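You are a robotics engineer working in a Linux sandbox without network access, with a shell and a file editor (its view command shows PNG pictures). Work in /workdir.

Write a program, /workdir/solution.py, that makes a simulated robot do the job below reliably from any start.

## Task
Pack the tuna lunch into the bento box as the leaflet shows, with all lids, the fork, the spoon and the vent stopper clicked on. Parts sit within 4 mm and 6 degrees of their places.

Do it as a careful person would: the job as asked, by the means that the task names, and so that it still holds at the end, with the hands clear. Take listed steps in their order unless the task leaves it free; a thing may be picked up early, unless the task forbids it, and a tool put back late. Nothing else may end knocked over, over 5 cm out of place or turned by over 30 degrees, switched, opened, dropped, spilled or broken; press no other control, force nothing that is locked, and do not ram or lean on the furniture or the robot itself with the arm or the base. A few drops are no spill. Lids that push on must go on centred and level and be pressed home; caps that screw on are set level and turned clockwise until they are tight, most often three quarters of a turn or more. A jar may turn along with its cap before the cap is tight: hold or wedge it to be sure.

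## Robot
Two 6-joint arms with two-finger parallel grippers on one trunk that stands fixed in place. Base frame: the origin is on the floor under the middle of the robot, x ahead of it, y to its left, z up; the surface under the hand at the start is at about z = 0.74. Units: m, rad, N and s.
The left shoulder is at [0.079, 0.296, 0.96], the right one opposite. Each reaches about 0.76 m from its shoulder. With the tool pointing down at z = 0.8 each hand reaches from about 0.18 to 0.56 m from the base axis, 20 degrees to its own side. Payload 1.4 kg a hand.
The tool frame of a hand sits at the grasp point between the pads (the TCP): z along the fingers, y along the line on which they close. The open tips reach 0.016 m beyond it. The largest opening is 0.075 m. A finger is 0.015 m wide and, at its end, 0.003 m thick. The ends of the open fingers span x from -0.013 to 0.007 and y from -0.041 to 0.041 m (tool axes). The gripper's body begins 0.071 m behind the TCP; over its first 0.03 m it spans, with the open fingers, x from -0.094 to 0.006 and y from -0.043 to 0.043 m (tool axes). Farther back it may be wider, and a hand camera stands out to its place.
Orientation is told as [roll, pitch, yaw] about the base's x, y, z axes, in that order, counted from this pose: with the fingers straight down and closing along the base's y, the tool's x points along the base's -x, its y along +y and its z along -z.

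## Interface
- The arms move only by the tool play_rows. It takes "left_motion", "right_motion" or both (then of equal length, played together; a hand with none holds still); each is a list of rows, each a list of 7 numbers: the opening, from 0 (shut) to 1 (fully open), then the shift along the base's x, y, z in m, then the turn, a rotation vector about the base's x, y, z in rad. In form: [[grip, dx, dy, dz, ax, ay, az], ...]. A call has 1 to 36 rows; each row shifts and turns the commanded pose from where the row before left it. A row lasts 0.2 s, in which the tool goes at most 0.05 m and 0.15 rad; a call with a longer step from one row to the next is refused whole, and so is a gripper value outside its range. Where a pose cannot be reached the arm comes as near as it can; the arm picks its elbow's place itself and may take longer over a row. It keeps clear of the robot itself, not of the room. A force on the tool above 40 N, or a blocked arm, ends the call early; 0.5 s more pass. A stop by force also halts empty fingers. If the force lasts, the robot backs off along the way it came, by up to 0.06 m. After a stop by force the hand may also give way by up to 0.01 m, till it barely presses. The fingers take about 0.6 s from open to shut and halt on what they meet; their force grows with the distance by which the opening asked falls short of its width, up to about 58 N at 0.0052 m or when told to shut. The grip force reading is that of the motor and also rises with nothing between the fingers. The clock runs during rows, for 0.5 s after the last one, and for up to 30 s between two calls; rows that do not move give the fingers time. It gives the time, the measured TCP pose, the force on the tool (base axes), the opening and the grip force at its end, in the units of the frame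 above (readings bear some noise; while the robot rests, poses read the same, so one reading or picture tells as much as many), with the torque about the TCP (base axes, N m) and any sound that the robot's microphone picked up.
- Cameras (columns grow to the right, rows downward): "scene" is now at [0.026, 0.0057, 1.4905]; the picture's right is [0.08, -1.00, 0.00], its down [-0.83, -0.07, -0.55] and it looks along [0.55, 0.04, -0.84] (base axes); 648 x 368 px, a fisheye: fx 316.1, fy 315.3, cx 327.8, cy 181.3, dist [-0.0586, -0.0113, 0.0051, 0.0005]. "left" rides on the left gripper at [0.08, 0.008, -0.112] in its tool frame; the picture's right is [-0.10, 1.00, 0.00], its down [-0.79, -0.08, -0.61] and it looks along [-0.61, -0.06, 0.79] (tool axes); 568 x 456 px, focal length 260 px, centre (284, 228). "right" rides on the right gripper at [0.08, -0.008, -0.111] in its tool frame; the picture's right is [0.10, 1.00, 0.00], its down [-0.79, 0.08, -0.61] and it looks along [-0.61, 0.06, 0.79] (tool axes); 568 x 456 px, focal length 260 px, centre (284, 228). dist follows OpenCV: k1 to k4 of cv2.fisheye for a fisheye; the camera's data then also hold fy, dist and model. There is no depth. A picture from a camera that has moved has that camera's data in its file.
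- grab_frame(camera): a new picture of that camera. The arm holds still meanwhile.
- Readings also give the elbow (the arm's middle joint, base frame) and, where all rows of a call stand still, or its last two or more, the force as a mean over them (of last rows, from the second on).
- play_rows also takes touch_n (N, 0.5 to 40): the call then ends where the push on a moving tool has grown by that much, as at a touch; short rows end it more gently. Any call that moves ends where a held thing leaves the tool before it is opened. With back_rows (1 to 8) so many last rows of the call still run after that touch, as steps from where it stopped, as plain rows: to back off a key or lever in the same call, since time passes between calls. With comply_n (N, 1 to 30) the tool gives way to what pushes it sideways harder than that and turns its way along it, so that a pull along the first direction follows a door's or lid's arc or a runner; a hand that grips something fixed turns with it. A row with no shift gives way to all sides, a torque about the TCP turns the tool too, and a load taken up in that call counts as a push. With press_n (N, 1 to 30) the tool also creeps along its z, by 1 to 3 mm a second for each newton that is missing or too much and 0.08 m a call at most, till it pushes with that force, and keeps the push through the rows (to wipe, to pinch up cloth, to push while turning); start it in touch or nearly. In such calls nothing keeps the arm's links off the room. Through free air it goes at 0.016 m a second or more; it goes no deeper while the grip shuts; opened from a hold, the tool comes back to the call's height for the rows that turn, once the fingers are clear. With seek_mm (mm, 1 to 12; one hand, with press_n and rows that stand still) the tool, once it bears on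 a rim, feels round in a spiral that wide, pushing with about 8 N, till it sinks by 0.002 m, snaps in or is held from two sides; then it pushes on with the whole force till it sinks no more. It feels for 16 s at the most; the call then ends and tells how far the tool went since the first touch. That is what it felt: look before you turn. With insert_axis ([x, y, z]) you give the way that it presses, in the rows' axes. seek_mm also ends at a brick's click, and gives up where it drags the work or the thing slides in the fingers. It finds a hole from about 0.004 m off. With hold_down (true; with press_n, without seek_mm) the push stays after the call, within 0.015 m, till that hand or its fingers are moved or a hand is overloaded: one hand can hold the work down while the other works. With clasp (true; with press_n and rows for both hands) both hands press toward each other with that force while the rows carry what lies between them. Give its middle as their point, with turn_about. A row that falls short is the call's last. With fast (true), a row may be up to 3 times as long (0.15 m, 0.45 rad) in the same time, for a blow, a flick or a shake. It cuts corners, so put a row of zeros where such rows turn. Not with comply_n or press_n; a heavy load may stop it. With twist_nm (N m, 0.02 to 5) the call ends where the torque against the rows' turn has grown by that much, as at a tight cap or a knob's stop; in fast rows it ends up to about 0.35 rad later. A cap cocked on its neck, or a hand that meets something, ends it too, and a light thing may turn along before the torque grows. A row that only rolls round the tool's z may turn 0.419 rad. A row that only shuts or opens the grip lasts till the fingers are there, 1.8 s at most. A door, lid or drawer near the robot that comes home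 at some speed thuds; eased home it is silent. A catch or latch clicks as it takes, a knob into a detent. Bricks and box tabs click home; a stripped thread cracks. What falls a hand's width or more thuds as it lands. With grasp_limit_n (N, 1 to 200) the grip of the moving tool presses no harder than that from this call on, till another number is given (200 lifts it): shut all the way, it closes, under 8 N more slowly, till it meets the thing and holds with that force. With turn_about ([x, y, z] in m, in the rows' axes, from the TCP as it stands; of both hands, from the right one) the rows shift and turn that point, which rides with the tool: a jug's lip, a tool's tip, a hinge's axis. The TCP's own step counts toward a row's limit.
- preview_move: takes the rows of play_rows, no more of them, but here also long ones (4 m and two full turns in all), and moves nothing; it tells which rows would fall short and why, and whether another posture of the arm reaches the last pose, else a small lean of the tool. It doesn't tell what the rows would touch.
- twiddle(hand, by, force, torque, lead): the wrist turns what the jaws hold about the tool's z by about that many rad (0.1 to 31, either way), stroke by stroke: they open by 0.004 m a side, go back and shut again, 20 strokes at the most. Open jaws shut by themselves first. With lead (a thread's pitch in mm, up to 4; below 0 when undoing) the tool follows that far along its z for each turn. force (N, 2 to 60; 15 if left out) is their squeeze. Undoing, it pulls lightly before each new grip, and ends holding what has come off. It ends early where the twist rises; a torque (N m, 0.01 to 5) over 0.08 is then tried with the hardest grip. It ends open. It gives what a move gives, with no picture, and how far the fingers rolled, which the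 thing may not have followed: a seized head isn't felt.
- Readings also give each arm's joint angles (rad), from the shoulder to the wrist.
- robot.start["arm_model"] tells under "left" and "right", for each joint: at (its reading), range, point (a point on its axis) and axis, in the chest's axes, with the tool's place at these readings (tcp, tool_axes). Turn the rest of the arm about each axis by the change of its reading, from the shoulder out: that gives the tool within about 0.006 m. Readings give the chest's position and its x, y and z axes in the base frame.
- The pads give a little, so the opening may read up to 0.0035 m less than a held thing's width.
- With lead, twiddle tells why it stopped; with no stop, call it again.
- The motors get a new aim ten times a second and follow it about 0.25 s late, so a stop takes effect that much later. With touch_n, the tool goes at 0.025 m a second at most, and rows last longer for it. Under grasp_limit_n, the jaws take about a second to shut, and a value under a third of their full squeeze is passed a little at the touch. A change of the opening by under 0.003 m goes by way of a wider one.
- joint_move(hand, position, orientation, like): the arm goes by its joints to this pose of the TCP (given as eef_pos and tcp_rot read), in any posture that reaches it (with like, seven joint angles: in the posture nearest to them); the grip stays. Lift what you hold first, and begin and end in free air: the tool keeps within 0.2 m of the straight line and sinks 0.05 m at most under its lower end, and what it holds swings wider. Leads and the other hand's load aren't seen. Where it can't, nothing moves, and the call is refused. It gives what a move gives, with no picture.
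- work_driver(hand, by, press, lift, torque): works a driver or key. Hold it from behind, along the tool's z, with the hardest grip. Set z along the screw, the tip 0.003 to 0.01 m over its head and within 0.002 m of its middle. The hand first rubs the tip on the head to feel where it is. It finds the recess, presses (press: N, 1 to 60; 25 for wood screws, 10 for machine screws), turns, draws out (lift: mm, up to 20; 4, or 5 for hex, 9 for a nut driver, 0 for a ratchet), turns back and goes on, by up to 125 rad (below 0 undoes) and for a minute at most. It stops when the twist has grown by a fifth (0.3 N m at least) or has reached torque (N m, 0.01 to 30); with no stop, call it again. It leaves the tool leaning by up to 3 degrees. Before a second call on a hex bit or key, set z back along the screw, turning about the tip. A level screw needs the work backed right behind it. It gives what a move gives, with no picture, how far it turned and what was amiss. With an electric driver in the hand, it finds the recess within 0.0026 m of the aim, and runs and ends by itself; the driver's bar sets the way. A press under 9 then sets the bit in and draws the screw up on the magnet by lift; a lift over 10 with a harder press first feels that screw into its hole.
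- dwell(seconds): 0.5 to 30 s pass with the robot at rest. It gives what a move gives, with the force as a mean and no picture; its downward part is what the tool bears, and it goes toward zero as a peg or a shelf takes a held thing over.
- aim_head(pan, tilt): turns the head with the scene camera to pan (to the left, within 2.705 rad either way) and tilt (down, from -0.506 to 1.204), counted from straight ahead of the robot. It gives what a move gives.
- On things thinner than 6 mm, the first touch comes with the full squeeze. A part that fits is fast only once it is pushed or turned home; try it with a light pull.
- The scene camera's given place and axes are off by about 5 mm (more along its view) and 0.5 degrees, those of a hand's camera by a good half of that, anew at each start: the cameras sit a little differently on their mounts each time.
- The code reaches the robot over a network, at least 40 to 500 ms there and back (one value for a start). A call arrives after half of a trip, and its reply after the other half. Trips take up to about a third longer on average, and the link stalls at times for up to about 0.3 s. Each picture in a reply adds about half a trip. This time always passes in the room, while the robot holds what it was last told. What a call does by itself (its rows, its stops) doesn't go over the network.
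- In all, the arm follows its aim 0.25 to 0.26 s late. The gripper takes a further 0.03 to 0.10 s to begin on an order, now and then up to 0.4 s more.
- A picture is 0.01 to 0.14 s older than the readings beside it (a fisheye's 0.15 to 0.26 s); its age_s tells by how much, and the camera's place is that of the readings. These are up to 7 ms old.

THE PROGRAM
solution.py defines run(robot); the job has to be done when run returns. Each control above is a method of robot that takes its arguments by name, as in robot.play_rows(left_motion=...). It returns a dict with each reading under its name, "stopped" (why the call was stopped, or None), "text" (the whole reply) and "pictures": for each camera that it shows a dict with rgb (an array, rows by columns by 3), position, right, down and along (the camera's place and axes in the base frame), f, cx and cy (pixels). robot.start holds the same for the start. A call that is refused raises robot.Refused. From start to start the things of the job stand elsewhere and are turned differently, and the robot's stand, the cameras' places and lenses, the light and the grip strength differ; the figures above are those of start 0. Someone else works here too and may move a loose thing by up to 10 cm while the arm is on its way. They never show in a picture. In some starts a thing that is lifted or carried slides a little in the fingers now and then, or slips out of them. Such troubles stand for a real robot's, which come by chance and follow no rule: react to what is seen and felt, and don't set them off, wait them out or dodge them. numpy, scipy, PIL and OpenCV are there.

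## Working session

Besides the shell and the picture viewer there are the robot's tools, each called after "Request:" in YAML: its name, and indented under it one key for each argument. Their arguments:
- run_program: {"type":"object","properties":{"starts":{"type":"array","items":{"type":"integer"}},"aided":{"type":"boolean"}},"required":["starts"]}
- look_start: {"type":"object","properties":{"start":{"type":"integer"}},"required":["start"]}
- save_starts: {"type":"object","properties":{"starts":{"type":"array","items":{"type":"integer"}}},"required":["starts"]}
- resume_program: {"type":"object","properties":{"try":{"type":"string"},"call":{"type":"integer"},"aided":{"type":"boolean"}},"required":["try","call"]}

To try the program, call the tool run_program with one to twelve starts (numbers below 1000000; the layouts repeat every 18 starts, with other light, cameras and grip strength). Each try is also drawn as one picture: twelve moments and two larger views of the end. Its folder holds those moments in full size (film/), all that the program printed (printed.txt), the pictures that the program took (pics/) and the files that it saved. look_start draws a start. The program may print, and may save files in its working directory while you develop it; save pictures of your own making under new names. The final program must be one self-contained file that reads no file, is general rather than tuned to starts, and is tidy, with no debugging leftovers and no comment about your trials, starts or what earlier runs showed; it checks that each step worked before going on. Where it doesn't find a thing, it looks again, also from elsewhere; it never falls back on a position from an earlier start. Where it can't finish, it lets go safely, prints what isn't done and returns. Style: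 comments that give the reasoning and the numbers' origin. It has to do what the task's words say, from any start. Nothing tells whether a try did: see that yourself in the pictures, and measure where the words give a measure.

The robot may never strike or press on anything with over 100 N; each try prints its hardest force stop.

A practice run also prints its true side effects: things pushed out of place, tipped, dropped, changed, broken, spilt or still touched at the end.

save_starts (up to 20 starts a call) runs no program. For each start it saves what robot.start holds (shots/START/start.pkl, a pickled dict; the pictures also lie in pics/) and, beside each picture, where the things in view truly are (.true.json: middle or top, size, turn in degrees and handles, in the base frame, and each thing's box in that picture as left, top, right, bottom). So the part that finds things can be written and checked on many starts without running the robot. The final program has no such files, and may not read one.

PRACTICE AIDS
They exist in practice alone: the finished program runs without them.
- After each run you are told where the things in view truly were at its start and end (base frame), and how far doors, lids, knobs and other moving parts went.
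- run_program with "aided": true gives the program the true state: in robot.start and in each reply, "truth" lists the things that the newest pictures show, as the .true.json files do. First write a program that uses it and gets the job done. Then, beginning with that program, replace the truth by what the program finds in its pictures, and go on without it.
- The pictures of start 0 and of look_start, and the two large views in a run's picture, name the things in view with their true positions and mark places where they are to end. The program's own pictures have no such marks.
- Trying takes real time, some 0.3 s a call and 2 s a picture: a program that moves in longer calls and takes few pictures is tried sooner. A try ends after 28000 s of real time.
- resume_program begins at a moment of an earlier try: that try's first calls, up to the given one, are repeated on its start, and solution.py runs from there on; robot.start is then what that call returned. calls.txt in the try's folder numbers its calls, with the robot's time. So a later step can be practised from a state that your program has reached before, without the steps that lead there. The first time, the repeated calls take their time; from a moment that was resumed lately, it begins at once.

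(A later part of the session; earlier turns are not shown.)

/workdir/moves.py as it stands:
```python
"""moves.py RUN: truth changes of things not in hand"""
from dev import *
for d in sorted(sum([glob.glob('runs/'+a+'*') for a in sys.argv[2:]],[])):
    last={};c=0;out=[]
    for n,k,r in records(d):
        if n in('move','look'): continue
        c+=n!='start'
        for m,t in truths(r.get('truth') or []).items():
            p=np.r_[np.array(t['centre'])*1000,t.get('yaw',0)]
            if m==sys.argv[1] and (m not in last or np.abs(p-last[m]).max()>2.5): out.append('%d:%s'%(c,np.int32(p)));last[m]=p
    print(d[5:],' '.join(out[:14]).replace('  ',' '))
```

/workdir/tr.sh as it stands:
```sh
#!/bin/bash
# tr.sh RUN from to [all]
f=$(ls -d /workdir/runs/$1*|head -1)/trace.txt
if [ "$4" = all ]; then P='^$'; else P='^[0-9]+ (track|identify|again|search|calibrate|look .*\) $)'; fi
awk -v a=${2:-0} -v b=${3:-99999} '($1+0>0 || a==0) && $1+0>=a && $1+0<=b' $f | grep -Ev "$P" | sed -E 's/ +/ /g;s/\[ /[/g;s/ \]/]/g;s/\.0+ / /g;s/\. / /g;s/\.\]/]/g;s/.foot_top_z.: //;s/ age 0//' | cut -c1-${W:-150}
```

```bash
cd /workdir && W=190 ./tr.sh 020_start77 323 400 | head -70
```

```text
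323 seated tub lid True True True [-0.1 0 -0 -0 0 0]
323 truth tub lid [-48.2 36.6 50] yaw 179 {'tilt': 0, [0.785, 0.795]} box (0.416 0.156 0.771) 3.000
323 ===== mayonnaise pot sim 640 real 1045 cpu 65
328 cost 2.246
328 route mayonnaise pot ((right 0 10 [226 -285 793] 57 0) (right 1 10 [344 106 792] 44 0.005))
334 at grasp [-0.3 -0 -0.3 -0.1 -0.2 0.3]
335 gap mayonnaise pot 0.039 <[-6.4 -0.1 47.1] [-179.8 10.1 180]>
335 route mayonnaise pot ((right 1 10 [344 106 791] 44 0.005))
336 watcher None
337 aimed [1.1 -1 78 -0.3 0.3 0]
339 aimed [1.1 0.1 26 -0.2 0.3 0]
342 creep [0.2 0.2 11.3 -0.1 -0.1 -0]
343 probe 9 [-0.7 -1.4 3.7 -0.1 0 0] [-1.2 -2.4 0.8]
349 look right pic 76 (mayonnaise pot) MISSING
351 look right pic 77 (mayonnaise pot) MISSING
351 seated mayonnaise pot False False False [0.3 -0.6 3.4 -0.1 -0 -0]
351 truth mayonnaise pot [-78.8 -49.3 24] yaw -59 {'tilt': 0, [0.744, 0.784]} box (0.417 0.157 0.771) 2.000
351 TROUBLE mayonnaise pot it can't be seen in its place
355 look right pic 79 (mayonnaise pot) MISSING
355 TROUBLE mayonnaise pot it isn't where it seemed to be
359 cost inf
359 route mayonnaise pot ((right 0 180 [483 -263 778] 57 0) (right 3 180 [420 4 930] 56 0) (left 3 0 [420 35 930] 56 0) (left 2 0 [367 -62 785] 57 0))
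361 cost inf
361 route mayonnaise pot ((right 0 180 [482 -268 774] 57 0) (right 3 180 [420 4 930] 56 0) (left 3 0 [420 35 930] 56 0) (left 2 0 [367 -62 785] 57 0))
363 cost inf
363 route mayonnaise pot ((right 0 180 [481 -269 767] 57 0) (right 3 180 [420 4 930] 56 0) (left 3 0 [420 35 930] 56 0) (left 2 0 [367 -62 785] 57 0))
372 at grasp [0.2 -0.4 -1.8 0.1 -0.2 -0.1]
373 gap mayonnaise pot 0 <[-0.9 0.5 -6] [-0.1 0.2 0]>
374 TROUBLE mayonnaise pot the fingers didn't close on it properly
378 cost inf
378 route mayonnaise pot ((right 0 180 [504 -286 775] 57 0) (right 3 180 [420 4 930] 56 0) (left 3 0 [420 35 930] 56 0) (left 2 0 [367 -62 785] 57 0))
380 look right pic 87 (mayonnaise pot) MISSING
380 TROUBLE mayonnaise pot it has gone from its place
384 cost inf
384 route mayonnaise pot ((right 0 180 [504 -286 775] 57 0) (right 3 180 [420 4 930] 56 0) (left 3 0 [420 35 930] 56 0) (left 2 0 [367 -62 785] 57 0))
386 look right pic 90 (mayonnaise pot) MISSING
386 TROUBLE mayonnaise pot it has gone from its place
390 cost inf
390 route mayonnaise pot ((right 0 180 [505 -285 775] 57 0) (right 3 180 [420 4 930] 56 0) (left 3 0 [420 35 930] 56 0) (left 2 0 [367 -62 785] 57 0))
392 look right pic 93 (mayonnaise pot) MISSING
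392 TROUBLE mayonnaise pot it has gone from its place
396 cost inf
396 route mayonnaise pot ((right 0 180 [504 -286 775] 57 0) (right 3 180 [420 4 930] 56 0) (left 3 0 [420 35 930] 56 0) (left 2 0 [367 -62 785] 57 0))
398 look right pic 96 (mayonnaise pot) MISSING
398 TROUBLE mayonnaise pot it has gone from its place
```

```bash
cd /workdir && export OMP_NUM_THREADS=1 OPENBLAS_NUM_THREADS=1 && cat looks.py; W=150 ./tr.sh 020_start90 262 281 all | grep -E "track|again|look"; W=150 ./tr.sh 020_start77 336 351 all | grep -E "track|again|look"; python looks.py 020_start90 67 68 69 70 71 && cp v/a.png v/b.png && python looks.py 020_start77 73 74 75 76 77
```

```text
"""looks.py run pic... : overlay of believed poses"""
from dev import *
d=glob.glob('runs/'+sys.argv[1]+'*')[0];want=[int(a) for a in sys.argv[2:] if a.isdigit()];ims=[];raw='raw' in sys.argv;sc=2 if 'big' in sys.argv else 1
for n,k,r in records(d):
    if n=='grab_frame': pic=r['pictures'][k['camera']]
    if n=='look' and k['pic'] in want:
        v=View(pic,k['tint']);it=[(SHAPES[m],T) for m,T in k['W'].items() if m in k['wanted']];ot=[(SHAPES[m],T) for m,T in k['W'].items() if m not in k['wanted']]+[(finger_shape(round(k['gap']*1000)),k['tool'])]
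        ims.append(label(draw(v,[] if raw else it,ot,sc,(0,0,568,320)),'%d %s'%(k['pic'],k['wanted'])))
show(ims,cols=min(len(ims),3 if sc==1 else 1 if len(ims)<3 else 2))
263 track mayonnaise pot 0.246 0.260 0.811
263 again mayonnaise pot 0.336 0.272 False
263 track box 0.407 1.901 2.023
263 look left pic 67 (mayonnaise pot box) 
265 track mayonnaise pot 0.284 0.276 0.634
265 track box 0.433 1.596 1.257
265 look left pic 68 (mayonnaise pot box) MISSING
277 track box 0.420 1.837 1.087
277 track mayonnaise pot 0.234 0.276 0.829
277 again mayonnaise pot 0.226 0.276 False
277 look left pic 69 (mayonnaise pot) MISSING
279 track box 0.463 2.457 2.426
279 track mayonnaise pot 0.282 0.276 0.625
279 again mayonnaise pot 0.298 0.276 False
279 look left pic 70 (mayonnaise pot) MISSING
281 track box 0.368 2.707 2.122
281 again box 0.370 2.699 False
281 track mayonnaise pot 0.278 0.320 1.242
281 again mayonnaise pot 0.284 0.320 False
281 look left pic 71 (mayonnaise pot) MISSING
337 track mayonnaise pot 0.506 0.351 0.309
337 track box 0.421 2.017 2.324
337 look right pic 73 (mayonnaise pot box) 
339 track mayonnaise pot 0.493 0.359 0.350
339 track box 0.434 1.721 1.094
339 look right pic 74 (mayonnaise pot box) 
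347 track box 0.425 1.764 1.165
347 track mayonnaise pot 0.429 0.370 1.008
347 look right pic 75 (mayonnaise pot) 
349 track box 0.463 2.887 2.485
349 track mayonnaise pot 0.268 0.324 0.859
349 again mayonnaise pot 0.242 0.317 False
349 look right pic 76 (mayonnaise pot) MISSING
351 track box 0.432 2.705 1.503
351 track mayonnaise pot 0.279 0.321 0.760
351 again mayonnaise pot 0.288 0.325 False
351 look right pic 77 (mayonnaise pot) MISSING
```

View /workdir/v/b.png

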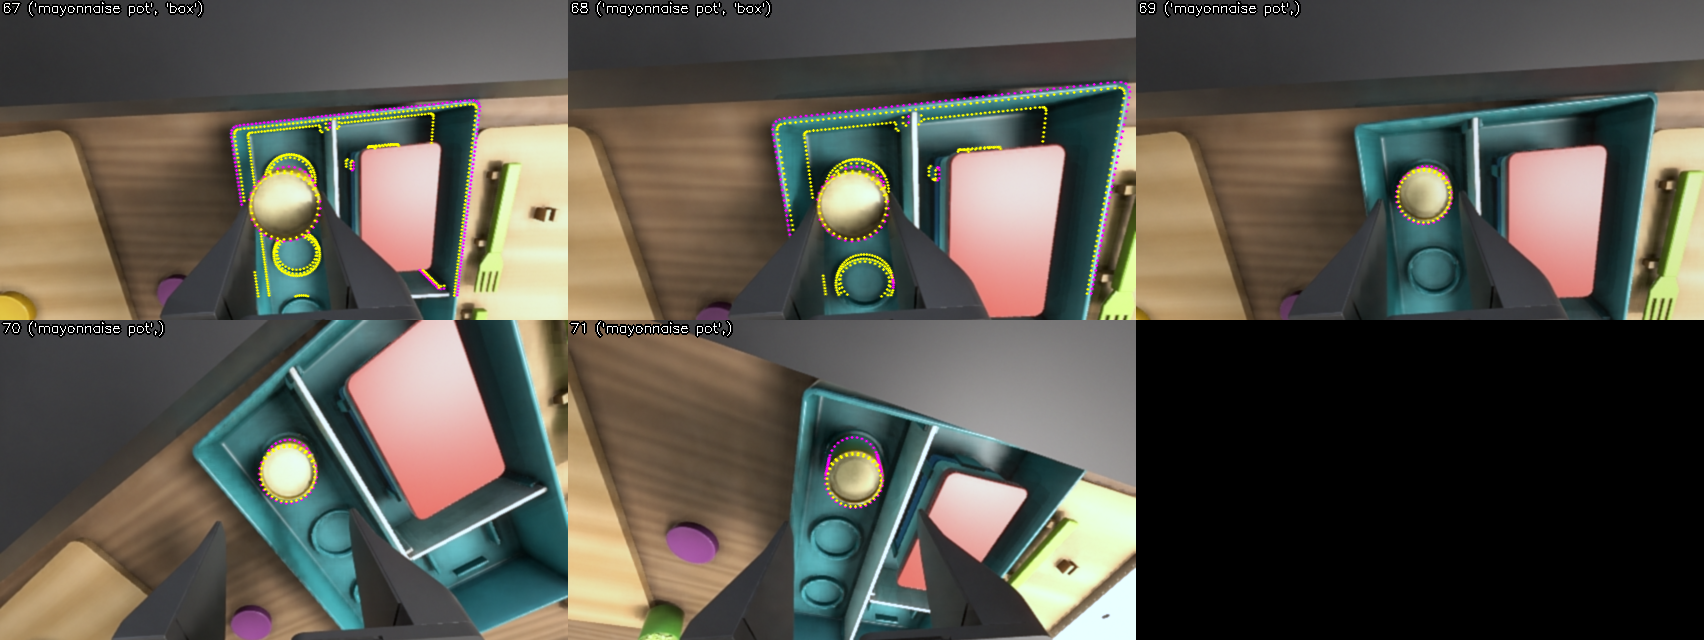

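View /workdir/v/a.png

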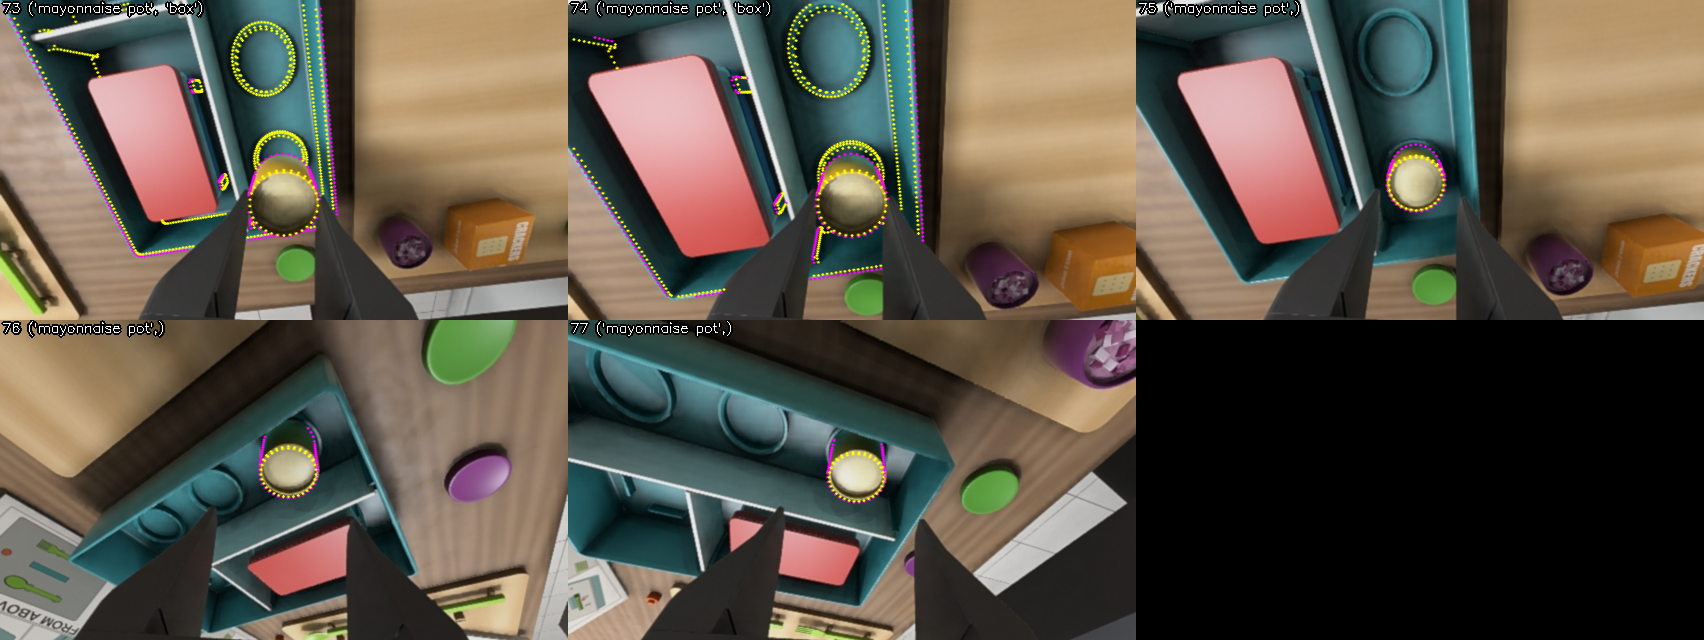

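```bash
cd /workdir && cat src/d1_vision.py; grep -n "def pot" -A14 src/b2_parts.py
```

```text
# ---------------------------------------------------------------- seeing: fitting a shape's edges to a picture

# Hue (degrees), its half range, and the saturation from which a pixel begins and fully counts.
# Wood has a hue near 32 and a saturation up to 0.5, so the warm colours need more than that.
HUES = {TEAL: (185, 24, 0.12, 0.24), BLUE: (215, 16, 0.25, 0.45), PURPLE: (303, 34, 0.15, 0.3),
        RED: (0, 12, 0.3, 0.5), ORANGE: (28, 11, 0.55, 0.75), YELLOW: (46, 10, 0.5, 0.7),
        GREEN: (104, 24, 0.2, 0.4), LIME: (85, 22, 0.3, 0.5), RUST: (15, 12, 0.5, 0.72), WOOD: (32, 14, 0.2, 0.3)}


def ramp(value, low, high):
    return np.clip((value - low) / (high - low), 0, 1)


def colour_cast(picture):
    """A camera's tint, from what is grey: walls and robot, or the gripper's body in a hand camera."""
    rows = cv2.blur(picture["rgb"].astype(np.float32), (5, 5))[0 if picture.get("model") == "fisheye" else 310:]
    pixels = rows[(rows.min(2) > 15) & (rows.max(2) < 235)]
    tints, cast_ = pixels / pixels.mean(1, keepdims=True), np.ones(3, np.float32)
    for width in (0.15, 0.08):
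        near = np.abs(tints - cast_).max(1) < width
        cast_ = np.median(tints[near], axis=0) if near.sum() > 500 else cast_
    return cast_


class View:
    """One picture, with its lens and how well each pixel matches each colour."""

    def __init__(self, picture, tint=np.float32(1)):
        self.lens = {k: v for k, v in picture.items() if k != "rgb"}
        u, _, v = np.linalg.svd(np.array([picture[k] for k in ("right", "down", "along")], float).T)
        self.given = pose(u @ v, picture["position"])
        self.image = cv2.GaussianBlur(picture["rgb"].astype(np.float32) / tint, (0, 0), 0.6)
        self.fisheye = picture.get("model") == "fisheye"
        self.width = self.image.shape[1]
        # The gripper's body fills a hand camera's picture from row 300 down.
        self.height = self.image.shape[0] if self.fisheye else 300
        self.hsv = cv2.cvtColor(self.image / 255, cv2.COLOR_RGB2HSV)
        self.maps = {}

    def project(self, points):
        lens = self.lens
        xy = points[..., :2] / np.maximum(points[..., 2:], 1e-3)
        if self.fisheye:
            r = np.maximum(norm(xy), 1e-9)
            angle = np.arctan(r)
            xy = xy * (angle * np.polyval([*lens["dist"][::-1], 1], angle ** 2) / r)[..., None]
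        # The given centre counts from a pixel's corner, OpenCV from its middle.
        return xy * [lens["f"], lens.get("fy", lens["f"])] + [lens["cx"] - 0.5, lens["cy"] - 0.5]

    def rays(self, pixels):
        lens = self.lens
        xy = (np.asarray(pixels, float) + 0.5 - [lens["cx"], lens["cy"]]) / [lens["f"], lens.get("fy", lens["f"])]
        if self.fisheye:
            xy = cv2.fisheye.undistortPoints(xy[:, None], np.eye(3), np.array(lens["dist"], float))[:, 0]
        return unit(np.c_[xy, np.ones(len(xy))])

    def holds(self, pixels, margin=3):
        u, v = pixels[..., 0], pixels[..., 1]
        return (u > margin) & (u < self.width - 1 - margin) & (v > margin) & (v < self.height - 1 - margin)

    def likeness(self, colour):
        if colour not in self.maps:
            hue, saturation, value = cv2.split(self.hsv)
            if colour == WHITE:
                # In shade a white face takes on the colours around it, but less of the wood's own hue.
                match = ramp(saturation - 0.12 * ramp(hue, 38, 50), 0.36, 0.18) * ramp(value, 0.12, 0.3)
            elif colour == DARK:
                match = ramp(saturation, 0.4, 0.2) * ramp(value, 0.55, 0.35)
            elif colour == BAMBOO:
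                # The boards are 4 degrees of hue yellower than the table, also in shade.
                wood = self.likeness(WOOD)
                hue = cv2.medianBlur(hue, 5) - np.clip(np.percentile(np.r_[hue[wood > 0.9], 30], 20), 28, 30.5)
                match = wood * ramp(hue, 1.2, 3.2) * ramp(hue, 12, 8)
            elif colour == TUNA:
                # Beige like the wood, but mottled: its hue scatters by 1.5 degrees or more, the wood's by 0.5.
                mottle = cv2.medianBlur(np.abs(hue - cv2.blur(np.clip(hue, 10, 80), (7, 7))), 5)
                match = ramp(np.abs(hue - 40), 28, 18) * ramp(np.abs(saturation - 0.35), 0.17, 0.1) * ramp(mottle, 0.8, 1.5)
            else:
                middle, half, low, high = HUES[colour]
                match = ramp(np.abs((hue - middle + 180) % 360 - 180), half * 1.2, half * 0.7) * ramp(saturation, low, high)
            self.maps[colour] = match.astype(np.float32)
        return self.maps[colour]


def sample(image, pixels):
    pixels = pixels.astype(np.float32)
    return cv2.remap(image, pixels[..., 0], pixels[..., 1], cv2.INTER_LINEAR, borderMode=cv2.BORDER_REPLICATE)


def edge_points(shape, T, k=slice(None)):
    """A shape's edge points in the camera's frame, moved to where a rounded edge appears to lie."""
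    edges = shape.edges[k]
    points, along, normal1, normal2 = (edges[:, i:i + 3] @ T[:3, :3].T for i in (0, 3, 6, 9))
    points += T[:3, 3]
    kind, to_eye = edges[:, 12], unit(-points)
    facing1, facing2 = (normal1 * to_eye).sum(1), (normal2 * to_eye).sum(1)
    outline = ((facing1 > 0) != (facing2 > 0)) & (kind != HOLLOW)
    outward = unit(np.cross(along, to_eye))
    outward *= np.sign((outward * (normal1 + normal2)).sum(1))[:, None]
    corner = unit(normal1 + normal2)
    rounded = points + (edges[:, 13] * (kind == RIM))[:, None] * (
        np.where(outline[:, None], outward, corner) - normal1 - normal2)
    shown = (outline | ((facing1 > 0) & (facing2 > 0) & (kind != FLANK))) & (points[:, 2] > 0.03)
    shown &= np.abs((along * to_eye).sum(1)) < 0.97
    # The light comes from above, so at a top edge the top face is the brighter side.
    lit = ((kind == RIM) & (edges[:, 11] > 0.9) & (facing2 > 0.3)) * np.sign((normal1 * outward).sum(1))
    grazing = np.where(outline, np.maximum(facing1, facing2), np.minimum(facing1, facing2)) < 0.25
    grazing |= kind == BRIM
    return dict(point=rounded, start=points + 0.3 * MM * corner, along=along, outward=outward, outline=outline,
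                shown=shown, lit=lit, grazing=grazing, weight=edges[:, 14], colour=shape.colours[k])


def visible_edges(view, shape, T, others):
    """The edge points that nothing hides, with their pixels and the colour expected beyond them."""
    e = edge_points(shape, T)
    e["index"], e["pixel"] = np.arange(len(shape.edges)), view.project(e["point"])
    k = np.flatnonzero(e["shown"] & view.holds(e["pixel"]))
    things = [(shape, T), *others]
    k = k[np.isinf(cast(things, e["start"][k], unit(-e["start"][k]), norm(e["start"][k]))[0])]
    e = {name: values[k] for name, values in e.items()}
    beyond = cast(things, np.zeros((len(k), 3)), unit(e["point"] + 1.5 * MM * e["outward"]), np.full(len(k), 2.0))[1]
    e["contrast"] = e["outline"] & (beyond != e["colour"])
    e["tangent"] = unit(view.project(e["point"] + 1e-4 * e["along"]) - e["pixel"])
    normal = e["tangent"][:, ::-1] * [1, -1]
    e["normal"] = normal * np.sign(((view.project(e["point"] + 1e-4 * e["outward"]) - e["pixel"]) * normal).sum(1))[:, None]
    return {name: values[e["contrast"]] for name, values in e.items()} if shape.only_outline else e


def edge_candidates(view, e, reach):
    """For each edge point the four likeliest steps in the picture across it: offset (px) and quality."""
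    offsets = np.arange(-reach - 3, reach + 4.0)
    pixels = e["pixel"][:, None] + e["normal"][:, None] * offsets[None, :, None]
    lines = [sample(view.image, pixels + e["tangent"][:, None] * side) for side in (-1.2, 0, 1.2)]
    mean = sum(lines) / 3
    slope = np.pad((mean[:, 2:] - mean[:, :-2]) / 2, ((0, 0), (1, 1), (0, 0)))
    across = np.sqrt((slope ** 2).sum(2))
    lengthwise = (((lines[2] - lines[0])[:, 3:-3] / 2.4) ** 2).sum(2)
    here, before, after = across[:, 3:-3], across[:, 2:-4], across[:, 4:-2]
    position = offsets[3:-3] + np.clip(0.5 * (before - after) / np.minimum(before - 2 * here + after, -1e-6), -0.5, 0.5)
    relative = here / (np.sqrt((mean[:, 3:-3] ** 2).sum(2)) + 30)
    strongest = cv2.dilate(across, np.ones((1, 7), np.uint8))[:, 3:-3]
    # A good step is a peak, stands out of the grain, runs along the edge and is no halo of a stronger one.
    quality = ((here > before) & (here >= after)) * relative ** 2 / (relative ** 2 + 0.025 ** 2)
    quality *= here ** 2 / (here ** 2 + 4 * lengthwise + 1e-6) * np.clip(1.6 * here / (strongest + 1e-6), 0, 1) ** 2
    shading = np.where(slope[:, 3:-3].sum(2) * e["lit"][:, None] > 0, 0.06, 0.6)
    for colour in np.unique(e["colour"]):
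        k = e["colour"] == colour
        match = sample(view.likeness(colour), pixels[k])
        inside, outside = np.maximum(match[:, 1:-5], match[:, :-6]), np.minimum(match[:, 5:-1], match[:, 6:])
        grazing = e["grazing"][k, None]  # a face seen that flat mirrors the table instead of showing its colour
        least = np.where(grazing, 0.25, 0.05)
        quality[k] *= np.where(e["contrast"][k, None], least + (1 - least) * np.clip(inside - outside, 0, 1),
                               shading[k] * np.where(grazing, np.maximum(inside, outside), np.minimum(inside, outside)))
    quality *= view.holds(pixels[:, 3:-3], 2)
    best = np.argsort(-quality, 1)[:, :4]
    return np.take_along_axis(position, best, 1), np.take_along_axis(quality, best, 1)


def edge_jacobian(view, e, centre):
    """How far (px) each edge point moves across its edge for a shift, and a turn about `centre`."""
    rate = np.stack([((view.project(e["point"] + 1e-5 * axis) - e["pixel"]) * e["normal"]).sum(1) / 1e-5
                     for axis in np.eye(3)], 1)
    return np.c_[rate, np.cross(e["point"] - centre, rate)]


def consensus(J, position, quality, weight, prior, covariance, tries):
    """The motion that brings most edge points onto candidates, sought from several random beginnings."""
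    rng = np.random.default_rng(0)
    root = np.linalg.cholesky(covariance)
    A, position, quality, weight = (np.float32(a) for a in (J @ root, position - (J @ prior)[:, None], quality, weight))
    n = A.shape[1]
    outer = (A[:, :, None] * A[:, None]).reshape(len(A), -1)
    gain = 0.25  # neighbouring points share their errors, so four count as one

    def step(Z, width):
        miss = position - (Z @ A.T)[..., None]
        share = quality / (1 + (miss / width) ** 2) ** 2
        total = share.sum(2)
        w, residual = weight * total / (total + 0.15), (share * miss).sum(2) / (total + 1e-9)
        H = (w @ outer).reshape(-1, n, n) * (gain / width ** 2) + np.eye(n)
        change = np.linalg.solve(H, ((w * residual) @ A * (gain / width ** 2) - Z)[..., None])[..., 0]
        merit = gain * (weight * np.log1p(total / 0.15)).sum(1) - 0.5 * (Z * Z).sum(1)
        return np.float32(Z + change), merit, w, residual

    Z = np.float32(rng.normal(size=(tries, n)) * 0.8)
    Z[0] = 0
    for width in np.geomspace(max(0.8 * np.sqrt(np.median((A * A).sum(1))), 1.5), 1.2, 8 if tries > 1 else 3):
        Z = step(Z, width)[0]
    for _ in range(2 if tries > 1 else 0):
        # Thin walls give look-alike edges close together: try again along the weakly fixed directions.
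        Z = Z[np.argsort(-step(Z, 1.2)[1])[:max(1, tries // 4)]]
        w = step(Z[:1], 1.2)[2][0]
        spread = np.linalg.cholesky(np.linalg.inv((w @ outer).reshape(n, n) / (9 * w.sum() + 1e-6) + np.eye(n)))
        Z = np.float32(np.vstack([Z, Z[:1] + rng.normal(size=(tries - len(Z), n)) @ spread.T * 0.7]))
        for width in (3, 2, 1.5, 1.2, 1.2):
            Z[1:] = step(Z[1:], width)[0]
    Z = Z[[np.argmax(step(Z, 1.0)[1])]]
    for _ in range(3):
        Z, _, w, residual = step(Z, 0.9)
    return prior + root @ Z[0], w[0], residual[0]


class Fit:
    """A shape's pose in a camera's frame, fitted to the picture from a guess.

    `covariance` is that of the guess, for a shift and a turn about the shape's middle.
    """

    def __init__(self, view, shape, guess, covariance, others=(), tries=12):
        self.T, self.score, self.length, self.merit = guess, 0.0, 0.0, -99.0
        centre, x, reach = apply(guess, shape.middle), np.zeros(6), None
        while reach != 3:
            e = visible_edges(view, shape, self.T, others)
            if len(e["pixel"]) < 8:
                self.score = 0.0
                return
            J = edge_jacobian(view, e, centre + x[:3])
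            if reach is None:
                spread = np.sqrt(np.percentile(((J @ covariance) * J).sum(1), 80))
                reach, prior, trust = int(np.clip(2.5 * spread, 5, 45)), x, covariance
            else:
                reach = max(3, round(reach / 2.7))
                near = J.T @ J / len(J) / (reach / 2.5) ** 2
                trust = np.linalg.inv(np.linalg.inv(covariance) + near)
                prior = trust @ near @ x
            position, quality = edge_candidates(view, e, reach)
            x, w, self.residual = consensus(J, position + (J @ x)[:, None], quality, e["weight"], prior, trust,
                                            tries if reach > 4 else 1)
            self.T = twist(x, centre) @ guess
        self.edges, self.w, self.information = e, w, (J.T * w) @ J
        self.length = e["weight"].sum() * 3 * MM
        self.score = w.sum() / e["weight"].sum()
        self.surprise = np.sqrt(x @ np.linalg.solve(covariance, x))
        self.merit = w.sum() - 0.3 * e["weight"].sum()  # edge points found beyond chance; for comparing rival fits
```

```bash
cd /workdir && W=170 ./tr.sh 020_start84 476 545 | head -50; echo; W=170 ./tr.sh 020_start74 507 640 | head -70
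```

```text
476 seated crackers False True True [-0.8 0.8 0.1 0.1 0 -0.2]
476 truth crackers [77 38 26] yaw 90 {'tilt': 0, [0.744, 0.788]} box (0.334 0.220 0.771) 90.000
476 ===== lid sim 861 real 1309 cpu 89
478 route lid ((left 0 0 [376 645 788] 32 0) (left 1 0 [327 220 832] 19 0))
484 at grasp [-0.1 -0.2 0.2 -0 -0.2 0]
485 gap lid 0.014 <[0.1 0.2 38.2] [-179.9 0.2 0]>
485 route lid ((left 1 0 [327 220 833] 19 0))
488 watcher None
489 aimed [-0.3 0.5 17.9 0.2 1.5 -0.1]
489 TROUBLE lid it has slid in the fingers
489 route lid ((left 1 1 [328 220 841] 19 0))
490 reply left stopped in row 7 (left hand): the held thing left the tool; the commanded pose is now the measured one
491 TROUBLE lid it slipped out of the fingers
491 fell from <[419 212.7 844.4] [-1.4 0.4 89.7]>
491 ===== fallen lid sim 891 real 1345 cpu 93
493 truth lid [-9 -76 76] yaw 0 {'tilt': 5, [0.787, 0.845]} box (0.334 0.220 0.771) 90.000
497 look left pic 109 (lid) MISSING
499 look left pic 110 (lid) MISSING
501 look left pic 111 (lid) MISSING
501 TROUBLE lid it isn't where it seemed to be
503 truth lid [-9 -76 76] yaw 0 {'tilt': 5, [0.787, 0.845]} box (0.334 0.220 0.771) 90.000
505 look left pic 113 (lid) MISSING
507 cost inf
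507 route lid None
511 cost inf
511 route lid None
511 TROUBLE lid no way was found to take it to its place
513 truth lid [-9 -76 76] yaw 0 {'tilt': 5, [0.787, 0.845]} box (0.334 0.220 0.771) 90.000
517 look left pic 119 (lid) MISSING
519 look left pic 120 (lid) MISSING
521 look left pic 121 (lid) MISSING
521 TROUBLE lid it isn't where it seemed to be
523 truth lid [-9 -76 76] yaw 0 {'tilt': 5, [0.787, 0.845]} box (0.334 0.220 0.771) 90.000
527 look left pic 124 (lid) MISSING
529 look left pic 125 (lid) MISSING
531 cost inf
531 route lid None
533 look left pic 127 (lid) MISSING
535 look left pic 128 (lid) MISSING
535 TROUBLE lid it has gone from its place
537 truth lid [-9 -76 76] yaw 0 {'tilt': 5, [0.787, 0.845]} box (0.334 0.220 0.771) 90.000
539 cost inf
539 route lid None
541 look left pic 131 (lid) MISSING
543 cost inf
543 route lid None
543 TROUBLE lid no way was found to take it to its place
545 truth lid [-9 -76 76] yaw 0 {'tilt': 5, [0.787, 0.845]} box (0.334 0.220 0.771) 90.000

507 seated lid True True True [0 0 -0 0 -0 -0]
507 truth lid [0 0 72] yaw 0 {'tilt': 0, [0.794, 0.829]} box (0.535 0.106 0.771) -86.000
507 ===== spoon sim 929 real 1318 cpu 110
511 cost 4.477
511 route spoon ((left 0 20 [561 280 769] 30 0) (left 2 20 [492 467 767] 30 0) (left 2 30 [496 461 768] 30 0) (left 1 30 [587 119 827] 17 0))
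519 at grasp [-0.5 -0.1 -1.8 -0.1 0.1 0.1]
520 gap spoon 0.011 <[-19 0.1 22.9] [-180 -19.9 -179.9]>
520 cost 5.040
520 route spoon ((left 2 20 [467 420 765] 30 0) (left 2 30 [465 428 768] 30 0) (left 1 30 [587 119 827] 17 0))
528 cost 2.342
528 route spoon ((left 0 30 [465 427 771] 30 0) (left 1 30 [587 119 826] 17 0))
536 at grasp [0.6 0.1 0.9 -0.1 -0.2 0]
537 gap spoon 0.011 <[6.9 -0.6 24.4] [-179.9 -29.8 0]>
537 route spoon ((left 1 30 [587 119 827] 17 0))
539 watcher None
540 aimed [1.9 -1.8 27.4 0.2 0.2 -2]
544 creep [-0.5 -0.3 11.7 0.2 -0 0.1]
546 probe 7.500 [0 0.8 1.4 0.4 -0.1 -0] [-4 0.8 0.8]
548 down -1 [1.1 0.9 0.9 0.2 -0.1 -0.2] [-11.2 2 2.3]
549 pushed 6 0 [0.3 0.3 -0.6 0.4 -0.3 -0] [1.4 0 7.1]
550 pushed 10 0 [-0.4 0.7 -1.7 0.4 0 0] [2.2 0.3 10.7]
554 seated spoon False True True [1.5 0.1 1.8 -0 -0.2 -0.3]
554 truth spoon [-11.4 54.5 75] yaw 0 {'tilt': 1, [0.81, 0.82]} box (0.538 0.095 0.771) -84.000
554 touch_top spoon left <[581.7 125.6 834.1] [180 30 165]>
562 pushed 10 0 [-1.3 -0 0.4 0 0.5 -0] [-3.6 0.4 10.9]
563 pushed 15 0 [-3 -0.1 -1.4 -0.1 0.9 -0.1] [-4.5 -0.2 16.3]
567 seated spoon False True True [1.1 0.5 1.3 -1 -1.1 -0.2]
567 truth spoon [-10.3 55.4 75] yaw 0 {'tilt': 1, [0.81, 0.82]} box (0.538 0.095 0.771) -84.000
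567 route spoon ((left 0 30 [589 122 827] 30 0) (left 1 30 [588 123 826] 17 0))
573 at grasp [-0.5 0.4 -0.3 0.1 0.1 0.1]
574 gap spoon 0.011 <[7.8 -0.4 23.6] [-180 -29.8 0.2]>
574 route spoon ((left 1 30 [588 123 826] 17 0))
575 watcher None
576 aimed [0.1 -1.7 25.3 -0 -0.1 0.5]
579 creep [0.6 -0.3 9.6 -0.1 0.1 -0.1]
580 probe 7.500 [1.2 0.7 3.1 0.2 0.1 -0.1] [1.2 0 1.6]
581 down -1 [1.4 0.9 0.9 0.1 0 -0.2] [-16 1.7 1.4]
582 pushed 6 0 [1 -0.5 -0.7 0.4 0.6 -0.1] [-3.8 -0.1 5.7]
583 pushed 10 0 [0.5 -1 -2.9 0.1 0.5 -0] [2.8 -0.6 9.6]
587 seated spoon False True True [2.3 0.4 0.8 -0.4 -0.6 -0]
587 truth spoon [-9.4 54.3 74] yaw 0 {'tilt': 1, [0.81, 0.819]} box (0.538 0.095 0.771) -84.000
587 touch_top spoon left <[582 122 833] [-180 30 -165]>
595 pushed 10 0 [-0.7 -2.2 1.2 -0.1 0.1 -0.2] [5.8 -2.7 12.9]
596 pushed 15 0 [-2 -1.7 -1 -0.1 0.5 -0.2] [-1.6 1.2 17.2]
600 seated spoon False True True [2.2 0.7 0.8 -1 -0.5 -0.1]
600 truth spoon [-8.3 55.2 74] yaw 0 {'tilt': 0, [0.81, 0.818]} box (0.538 0.095 0.771) -84.000
600 route spoon ((left 0 30 [589 121 827] 30 0) (left 1 30 [588 122 826] 17 0))
606 at grasp [-1.8 0.2 -3.3 0 0.4 0]
607 gap spoon 0.011 <[9.2 -1.7 20.9] [-179.7 -30 0]>
607 cost inf
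607 route spoon ((left 2 30 [467 433 785] 30 0))
616 route spoon ((left 0 30 [473 427 769] 30 0) (left 1 30 [588 116 828] 17 0))
625 at grasp [-0.3 -0.2 0.3 0.2 -0.1 0]
626 gap spoon 0.011 <[6.3 0.3 25.2] [-179.8 -30.1 0]>
626 route spoon ((left 1 30 [588 116 828] 17 0))
628 watcher None
629 aimed [10.5 9.5 29.9 -0.4 0.1 -1.1]
633 creep [-0.3 0.1 11.5 -0.2 0.2 -0.1]
634 probe 7.500 [-0.1 0.7 3.6 -0 0.1 0.1] [500 -100 900]
635 down -1 [-0.2 0.6 0.9 0.1 0 0.1] [-0.2 -0.2 1.6]
636 pushed 6 0 [0.3 0.7 -0.9 0.2 0.3 0] [-2.4 -1.3 5.9]
637 pushed 10 0 [-0.1 1.2 -2.1 0.1 0.3 -0] [-0.5 -0.6 9.9]
```

```bash
cd /workdir && export OMP_NUM_THREADS=1 OPENBLAS_NUM_THREADS=1 && python moves.py box 020_start74 | cut -c1-150 | head -30; W=150 ./tr.sh 020_start74 500 567 all | grep -E "track|again|look"; cat t77.py; python t77.py 020_start74 box 500 567
```

```text
020_start74 0:[532 106 771 -86] 498:[535 106 771 -86] 538:[538 95 771 -84] 627:[535 53 771 -80]
507 track lid 0.630 1.638 1.206
507 look left pic 106 (lid) 
509 track box 0.483 0.163 1.094
509 look left pic 107 (spoon) 
513 track box 0.354 0.169 2.185
513 again box 0.392 0.208 False
513 track spoon 0.748 0.294 2.475
513 look left pic 109 (spoon) 
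522 track box 0 0 0
522 track spoon 0.745 0.131 1.272
522 look left pic 110 (spoon) 
531 track box 0 0 0
531 track spoon 0.631 0.300 3.057
531 look left pic 111 (spoon) 
540 track spoon 0.808 0.186 0.427
540 track lid 0.421 1.107 5.784
540 again lid 0.468 1.115 False
540 look left pic 112 (spoon lid) 
554 track box 0 0 0
554 track spoon 0.793 0.300 0.453
554 look left pic 113 (spoon) 
556 track box 0 0 0
556 track spoon 0.721 0.284 2.100
556 look left pic 114 (spoon) 
567 track box 0 0 0
567 track spoon 0.752 0.284 1.067
567 look left pic 115 (spoon) 
"""t77.py RUN name from to: truth of the part relative to its base at each picture, beside the belief"""
from dev import *
d=glob.glob('runs/'+sys.argv[1]+'*')[0];name=sys.argv[2];a,b=map(int,sys.argv[3:5]);S=SEATS[name];tr={}
for n,k,r in records(d):
    if n=='look':
        if a<=k['call']<=b and name in k['W']:
            W=k['W'];o=difference(inv(W[S.base]@S.pose)@W[name],np.eye(4))[:3]*1000;s=''
            if name in tr and S.base in tr:
                t,u=tr[name],tr[S.base];P=flat(*u['centre'],0);R=(k['camera']@W[S.base]@S.pose)[:3,:3]
                mid=apply(S.pose,SHAPES[name].middle)-SHAPES[S.base].middle;Rb=flat(yaw=yaw_of(k['camera']@W[S.base]))[:3,:3]
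                s='truth %s tilt %s dyaw %d'%(np.round(R.T@(np.array(t['centre'])-u['centre']-Rb@mid)*1000,1),t['tilt'],(t['yaw']-u['yaw']+45)%90-45)
            print(k['call'],k['pic'],k['hand'][0],'belief',np.round(o,1),s,'' if set(k['wanted'])<=k['seen'] else 'MISS')
        continue
    if n=='move': continue
    for t in r.get('truth') or []: tr[NAME.get(t['name'],t['name'])]=tTraceback (most recent call last):
  File "/workdir/t77.py", line 3, in <module>
    d=glob.glob('runs/'+sys.argv[1]+'*')[0];name=sys.argv[2];a,b=map(int,sys.argv[3:5]);S=SEATS[name];tr={}
                                                                                          ~~~~~^^^^^^
KeyError: 'box'
```

```bash
cd /workdir && export OMP_NUM_THREADS=1 OPENBLAS_NUM_THREADS=1 && cat src/h_arm.py; python t73.py 020_start74 536 540; python t73.py 020_start74 626 629; sed -n 538,540p runs/020_start74/calls.txt | cut -c1-200
```

```text
# ---------------------------------------------------------------- moving one arm

class Trouble(Exception):
    """A step didn't go as planned, and is tried again."""


class Slipped(Trouble):
    """The part in hand has fallen."""

    def __init__(self, arm):
        super().__init__("it slipped out of the fingers")
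        self.arm = arm


class Arm:
    """Leads one hand along true poses, making up for the soft joints' sag and friction."""

    FRICTION = np.array([0.11, 0.26, 0.2, 0.22, 0.18, 0.13]) * DEG  # most of the lag by which a joint trails
    STIFFNESS = np.array([75, 75, 75, 10, 10, 10])  # N m per rad, from pressing on the table
    TOUCH = 4.0  # N; in free air the upward force reads within 3 N of zero
    # Out of the scene camera's sight of the table; the right hand keeps away from the wall.
    PARKED = {"left": hand_pose((0.12, 0.58, 0.98), 1.35), "right": hand_pose((0.21, -0.41, 1.0), -0.75)}

    def __init__(self, robot, belief, hand):
        self.robot, self.belief, self.hand = robot, belief, hand
        self.kinematics = belief.kinematics[hand]
        self.command = tool_reading(robot.start, hand)
        self.bias, self.way = np.zeros(6), np.zeros(6)
        self.gap = self.opening = min(robot.start[hand + "_finger_gap"], WIDEST)
        self.held, self.held_gap, self.parked, self.clicks, self.force = None, 0.0, False, 0, np.zeros(3)
        self.clock = 0.0

    def tool(self):
        return self.belief.tool(self.hand)

    def in_hand(self):
        return inv(self.tool()) @ self.belief.pose(self.held)

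    def _note(self, reply):
        for hand in HANDS:
            self.belief.note_reading(hand, tool_reading(reply, hand))
        self.gap, self.force = reply[self.hand + "_finger_gap"], np.array(reply[self.hand + "_contact_force"])
        sounds = " ".join(re.findall(r"heard:(.*)", reply["text"]))
        self.clicks += len(re.findall(r"snap|click", sounds)) - sounds.count("pop")  # a pop is a catch letting go
        trace_reply(self, reply)
        self.clock = reply["time_s"]

    def _play(self, commands, rest=2, stride=0.045, **options):
        """Send commanded poses as rows, with some still rows at the end. Gives the reason of a stop."""
        self.parked, commands = False, [*commands, *commands[-1:] * rest]
        while commands:
            rows = []
            while commands and len(rows) < 36:
                step = difference(commands[0], self.command)
                count = int(max(norm(step[:3]) / stride, norm(step[3:]) / 0.14)) + 1
                rows.append([self.opening / WIDEST, *map(float, step / count)])
                self.command = commands.pop(0) if count == 1 else moved(self.command, step / count)
            reply = self.robot.play_rows(**{self.hand + "_motion": rows}, **options)
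            self._note(reply)
            stopped = reply["stopped"] or ("a pose was out of reach" if "out of reach" in reply["text"] else None)
            if stopped:
                self._regain_command(reply)
            if self.held and ("left the tool" in (stopped or "") or self.gap < self.held_gap - min(0.004, 0.6 * self.held_gap)):
                raise Slipped(self)
            if stopped:
                return stopped
        return None

    def _regain_command(self, reply):
        """After a stop the robot's commanded pose is unknown; a move by the joints to where the arm is sets it."""
        arm = self.kinematics
        self.command = arm.chain(np.clip(self.belief.q[self.hand] + self.bias, arm.low + 0.01, arm.high - 0.01))[0]
        try:
            self._note(self.robot.joint_move(
                hand=self.hand, position=self.command[:3, 3].tolist(), like=list(reply[self.hand + "_joint angles"]),
                orientation=Rotation.from_matrix(self.command[:3, :3] @ FINGERS_DOWN).as_euler("xyz").tolist()))
        except self.robot.Refused as refusal:
            trace("REFUSED", str(refusal))
            self.command = tool_reading(reply, self.hand)

    def yielding(self, q, push):
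        """How far the joints give under a downward push (N) of the fingertips."""
        reached, axes, points = self.kinematics.chain(q)
        return -push * np.cross(axes, apply(reached, PAD) - points)[:, 2] / self.STIFFNESS

    def follow(self, tools, free=True, push=0.0, **options):
        """Go through true tool poses. In free air the error left at the end is learned as bias.

        A command straight below the hand would also shove sideways, as the joints yield unequally.
        So a push is made by leading each joint on by just as much as it yields.
        """
        arm, commands, q = self.kinematics, [], self.belief.q[self.hand]
        for T in tools:
            before, q = q, np.clip(arm.angles(self.belief.reading_for(self.hand, T))[0], arm.low + 0.01, arm.high - 0.01)
            self.way = np.clip(self.way + (q - before) / (0.2 * DEG), -1, 1)
            command = q + self.bias + self.FRICTION * self.way + self.yielding(q, push)
            # Asked for an elbow straighter than 12 degrees, the robot tilts the hand instead.
            command[1:4] += max(12 * DEG - command[2], 0) * np.array([-0.5, 1, -0.5])
            commands.append(arm.chain(np.clip(command, arm.low + 0.005, arm.high - 0.005))[0])
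        stopped = self._play(commands, **options)
        trace_move(self, q, free, push)
        error = q - self.belief.q[self.hand]
        if free and not stopped and self.force[2] < self.TOUCH and np.abs(error).max() < 6 * DEG:
            # Small errors are half scatter, so they are learned by half only.
            self.bias = np.clip(self.bias + error * (0.5 + 0.4 * ramp(np.abs(error), 0.2 * DEG, 0.6 * DEG)), -0.1, 0.1)
        return stopped

    def line(self, T, step=0.015, start=None):
        start = self.tool() if start is None else start
        way = difference(T, start)
        count = int(max(norm(way[:3]) / step, norm(way[3:]) / (5 * step))) + 1
        return [moved(start, way * (k + 1) / count) for k in range(count)]

    def glide(self, T, **options):
        return self.follow(self.line(T, 0.012), **options)

    def nudge(self, T, **options):
        """A short, slow move."""
        return self.follow([T], **{"rest": 1, "stride": 0.005, **options})

    def aside(self, T, way=UP):
        """How far the hand is from the line through T along `way`."""
        miss = (self.tool() - T)[:3, 3]
        return norm(miss - way * (miss @ way))

    def creep(self, T, distances, way=UP, within=0.7 * MM):
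        """Near T in short steps. Going one way only, the joints keep the same friction, so it is learned."""
        for distance in distances:
            self.nudge(shifted(T, way * distance))
        for _ in range(3):
            if self.aside(T, way) > within and self.force @ way < self.TOUCH:
                self.nudge(shifted(T, way * distances[-1]))

    def feel(self, T, way=UP, near=1.2 * MM):
        """Go on to T where something may be in the way; gives how far the hand stays short of it.

        Friction alone can hold the hand back by 8 mm, so the command is led on until a force shows,
        or until the wrist gives way sideways, which it does by 2 mm for each newton when the hand leans.
        """
        lead, allowed = 0.0, self.aside(T, way) + 0.003
        for _ in range(8):
            stopped = self.nudge(shifted(T, -way * lead), free=False)
            short = (self.tool() - T)[:3, 3] @ way
            if stopped or short < near or self.force @ way > self.TOUCH or lead + short > 0.016 or self.aside(T, way) > allowed:
                break
            lead += np.clip(short, 0.003, 0.005)
        return short

    def stir(self, T, radius):
        """Go once round T in a level circle, with so light a push that nothing is dragged along."""
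        angles = np.arange(13) * np.pi / 6
        self.follow([shifted(T, radius * np.array([np.cos(a), np.sin(a), 0])) for a in angles], free=False, push=2, rest=0)

    def set_fingers(self, opening, force=None):
        self.opening = min(opening, WIDEST)
        self._play([self.command], 1, **({"grasp_limit_n": force} if force else {}))

    def bulk(self):
        """Points that enclose the hand and what it holds, in the tool frame."""
        points = gripper(max(self.gap, self.opening)).corners
        if self.held:
            points = np.vstack([points, apply(self.in_hand(), SHAPES[self.held].corners)])
        return points

    def room(self, T):
        return body_room(self.belief, self.hand, T, np.vstack([self.bulk(), gripper(max(self.gap, self.opening)).swollen]))

    def skeleton(self, tool):
        """Balls (middles and radii) along the arm, the hand and what it holds, with the hand at a pose."""
        joints = self.kinematics.chain(self.belief.reach(self.hand, tool)[0])[2]
        links = np.linspace(joints[1:4], joints[2:5], 6).reshape(-1, 3)
        points = gripper(self.gap).points[::4]
        if self.held:
            points = np.vstack([points, apply(self.in_hand(), SHAPES[self.held].edges[::8, :3])])
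        return np.vstack([links, apply(tool, points)]), np.r_[np.full(len(links), 0.05), np.full(len(points), 0.005)]

    def apart(self, tools, skeleton):
        """How near this arm comes to the other one on a way through these poses."""
        return min((cdist(points, skeleton[0]) - radii[:, None] - skeleton[1]).min() for points, radii in map(self.skeleton, tools))

    def _eased(self, T, least):
        """Draw a pose toward the shoulder until the joints have this much room, and then away from the robot's body."""
        inward = unit(np.r_[self.kinematics.foot[:2] - T[:2, 3], 0])
        trials = np.array([shifted(T, inward * k * 0.004) for k in range(25)])
        T = trials[np.argmax(self.belief.reach(self.hand, trials)[1] > least)]
        return shifted(T, [np.clip(BODY_MARGIN - self.room(T), 0, 0.015), 0, 0])

    def path(self, T, floor):
        """Rise till all that moves is above `floor`, swing round the shoulder, and come down to T."""
        arm, points = self.kinematics, self.bulk()

        def raised(P):
            P = shifted(P, UP * max(0, floor - apply(P, points)[:, 2].min()))
            for _ in range(14):
                if self.room(P) > BODY_MARGIN + 0.006:
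                    break
                P = shifted(P, [0.005, 0, 0.005])
            return P

        start = self.tool()
        A, B = raised(start), raised(T)
        (qa, qb), wrists = self.belief.reach(self.hand, np.array([A, B]))[0], [apply(P, -arm.tcp) - arm.foot for P in (A, B)]
        # The turn about the vertical goes the way that keeps the roll joint within its range.
        change = B[:3, :3] @ A[:3, :3].T
        about = np.arctan2(change[1, 0] - change[0, 1], change[0, 0] + change[1, 1])
        about += 2 * np.pi * np.round(((qb - qa) @ [1, 0, 0, 0, 0, -1] - about) / (2 * np.pi))
        tip = turn_vector(turn([0, 0, -about]) @ change)
        count = int(max(norm((B - A)[:3, 3]) / 0.03, abs(about) / 0.12, norm(tip) / 0.1, abs(qb[0] - qa[0]) / 0.08)) + 1
        path = self.line(A, 0.02) if norm((A - start)[:3, 3]) > 2 * MM else []
        for s in (np.arange(count) + 1) / count:
            R = turn([0, 0, s * about]) @ turn(s * tip) @ A[:3, :3]
            azimuth, out = qa[0] + s * (qb[0] - qa[0]), (1 - s) * norm(wrists[0][:2]) + s * norm(wrists[1][:2])
            p = arm.foot + out * np.array([np.cos(azimuth), np.sin(azimuth), 0]) + R @ arm.tcp
            path.append(raised(pose(R, (p[0], p[1], (1 - s) * A[2, 3] + s * B[2, 3]))))
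        path += self.line(T, 0.015, B)
        least = min(0.07, *self.belief.reach(self.hand, np.array([start, T]))[1] - 0.005)
        return [self._eased(P, max(least, 0.01)) for P in path[:-1]] + [T]

    def travel(self, T, floor, opening=None):
        """Go to a pose over everything. If the arm is stopped, it takes a higher way."""
        self.opening = self.opening if opening is None else min(opening, WIDEST)
        for higher in (0.0, 0.02, 0.05):
            stopped = self.follow(self.path(T, floor + higher), rest=3)
            if separation(self.tool(), T, 0.2) < (0.012 if stopped else 0.035):
                return
        raise Trouble("the arm didn't get there: " + (stopped or "it stays short"))
536 play l 2 <[466. 426. 773.] [ -3.  30. -79.]> q [ 1 55 67 64 29 77] room 0.64 F [2 0 0] 
537 play l 2 <[465. 427. 771.] [ -3.  31. -79.]> q [ 1 56 68 64 29 77] room 0.65 F [0 0 0] 
538 play l 36 <[542. 132. 876.] [-0. 28. 77.]> q [ -6  67  20  96 -27 -82] room 0.07 F [0 0 0] 
539 play l 7 <[586. 122. 851.] [-1. 28. 91.]> q [ -6  69  20  85 -27 -98] room 0.08 F [0 0 0] 
626 play l 2 <[475. 431. 773.] [ -3.  33. -65.]> q [ 2 68 43 84 28 61] room 0.30 F [4 0 0] 
627 play l 36 <[586. 119. 882.] [-0. 29. 96.]> q [  -6   63   25   83  -27 -104] room 0.12 F [19  0  0] 
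628 play l 5 <[587. 119. 855.] [-0. 29. 96.]> q [  -6   64   30   78  -27 -104] room 0.17 F [1 0 0] 
538 996.6 s play_rows
539 998.6 s play_rows
540 998.6 s grab_frame
```

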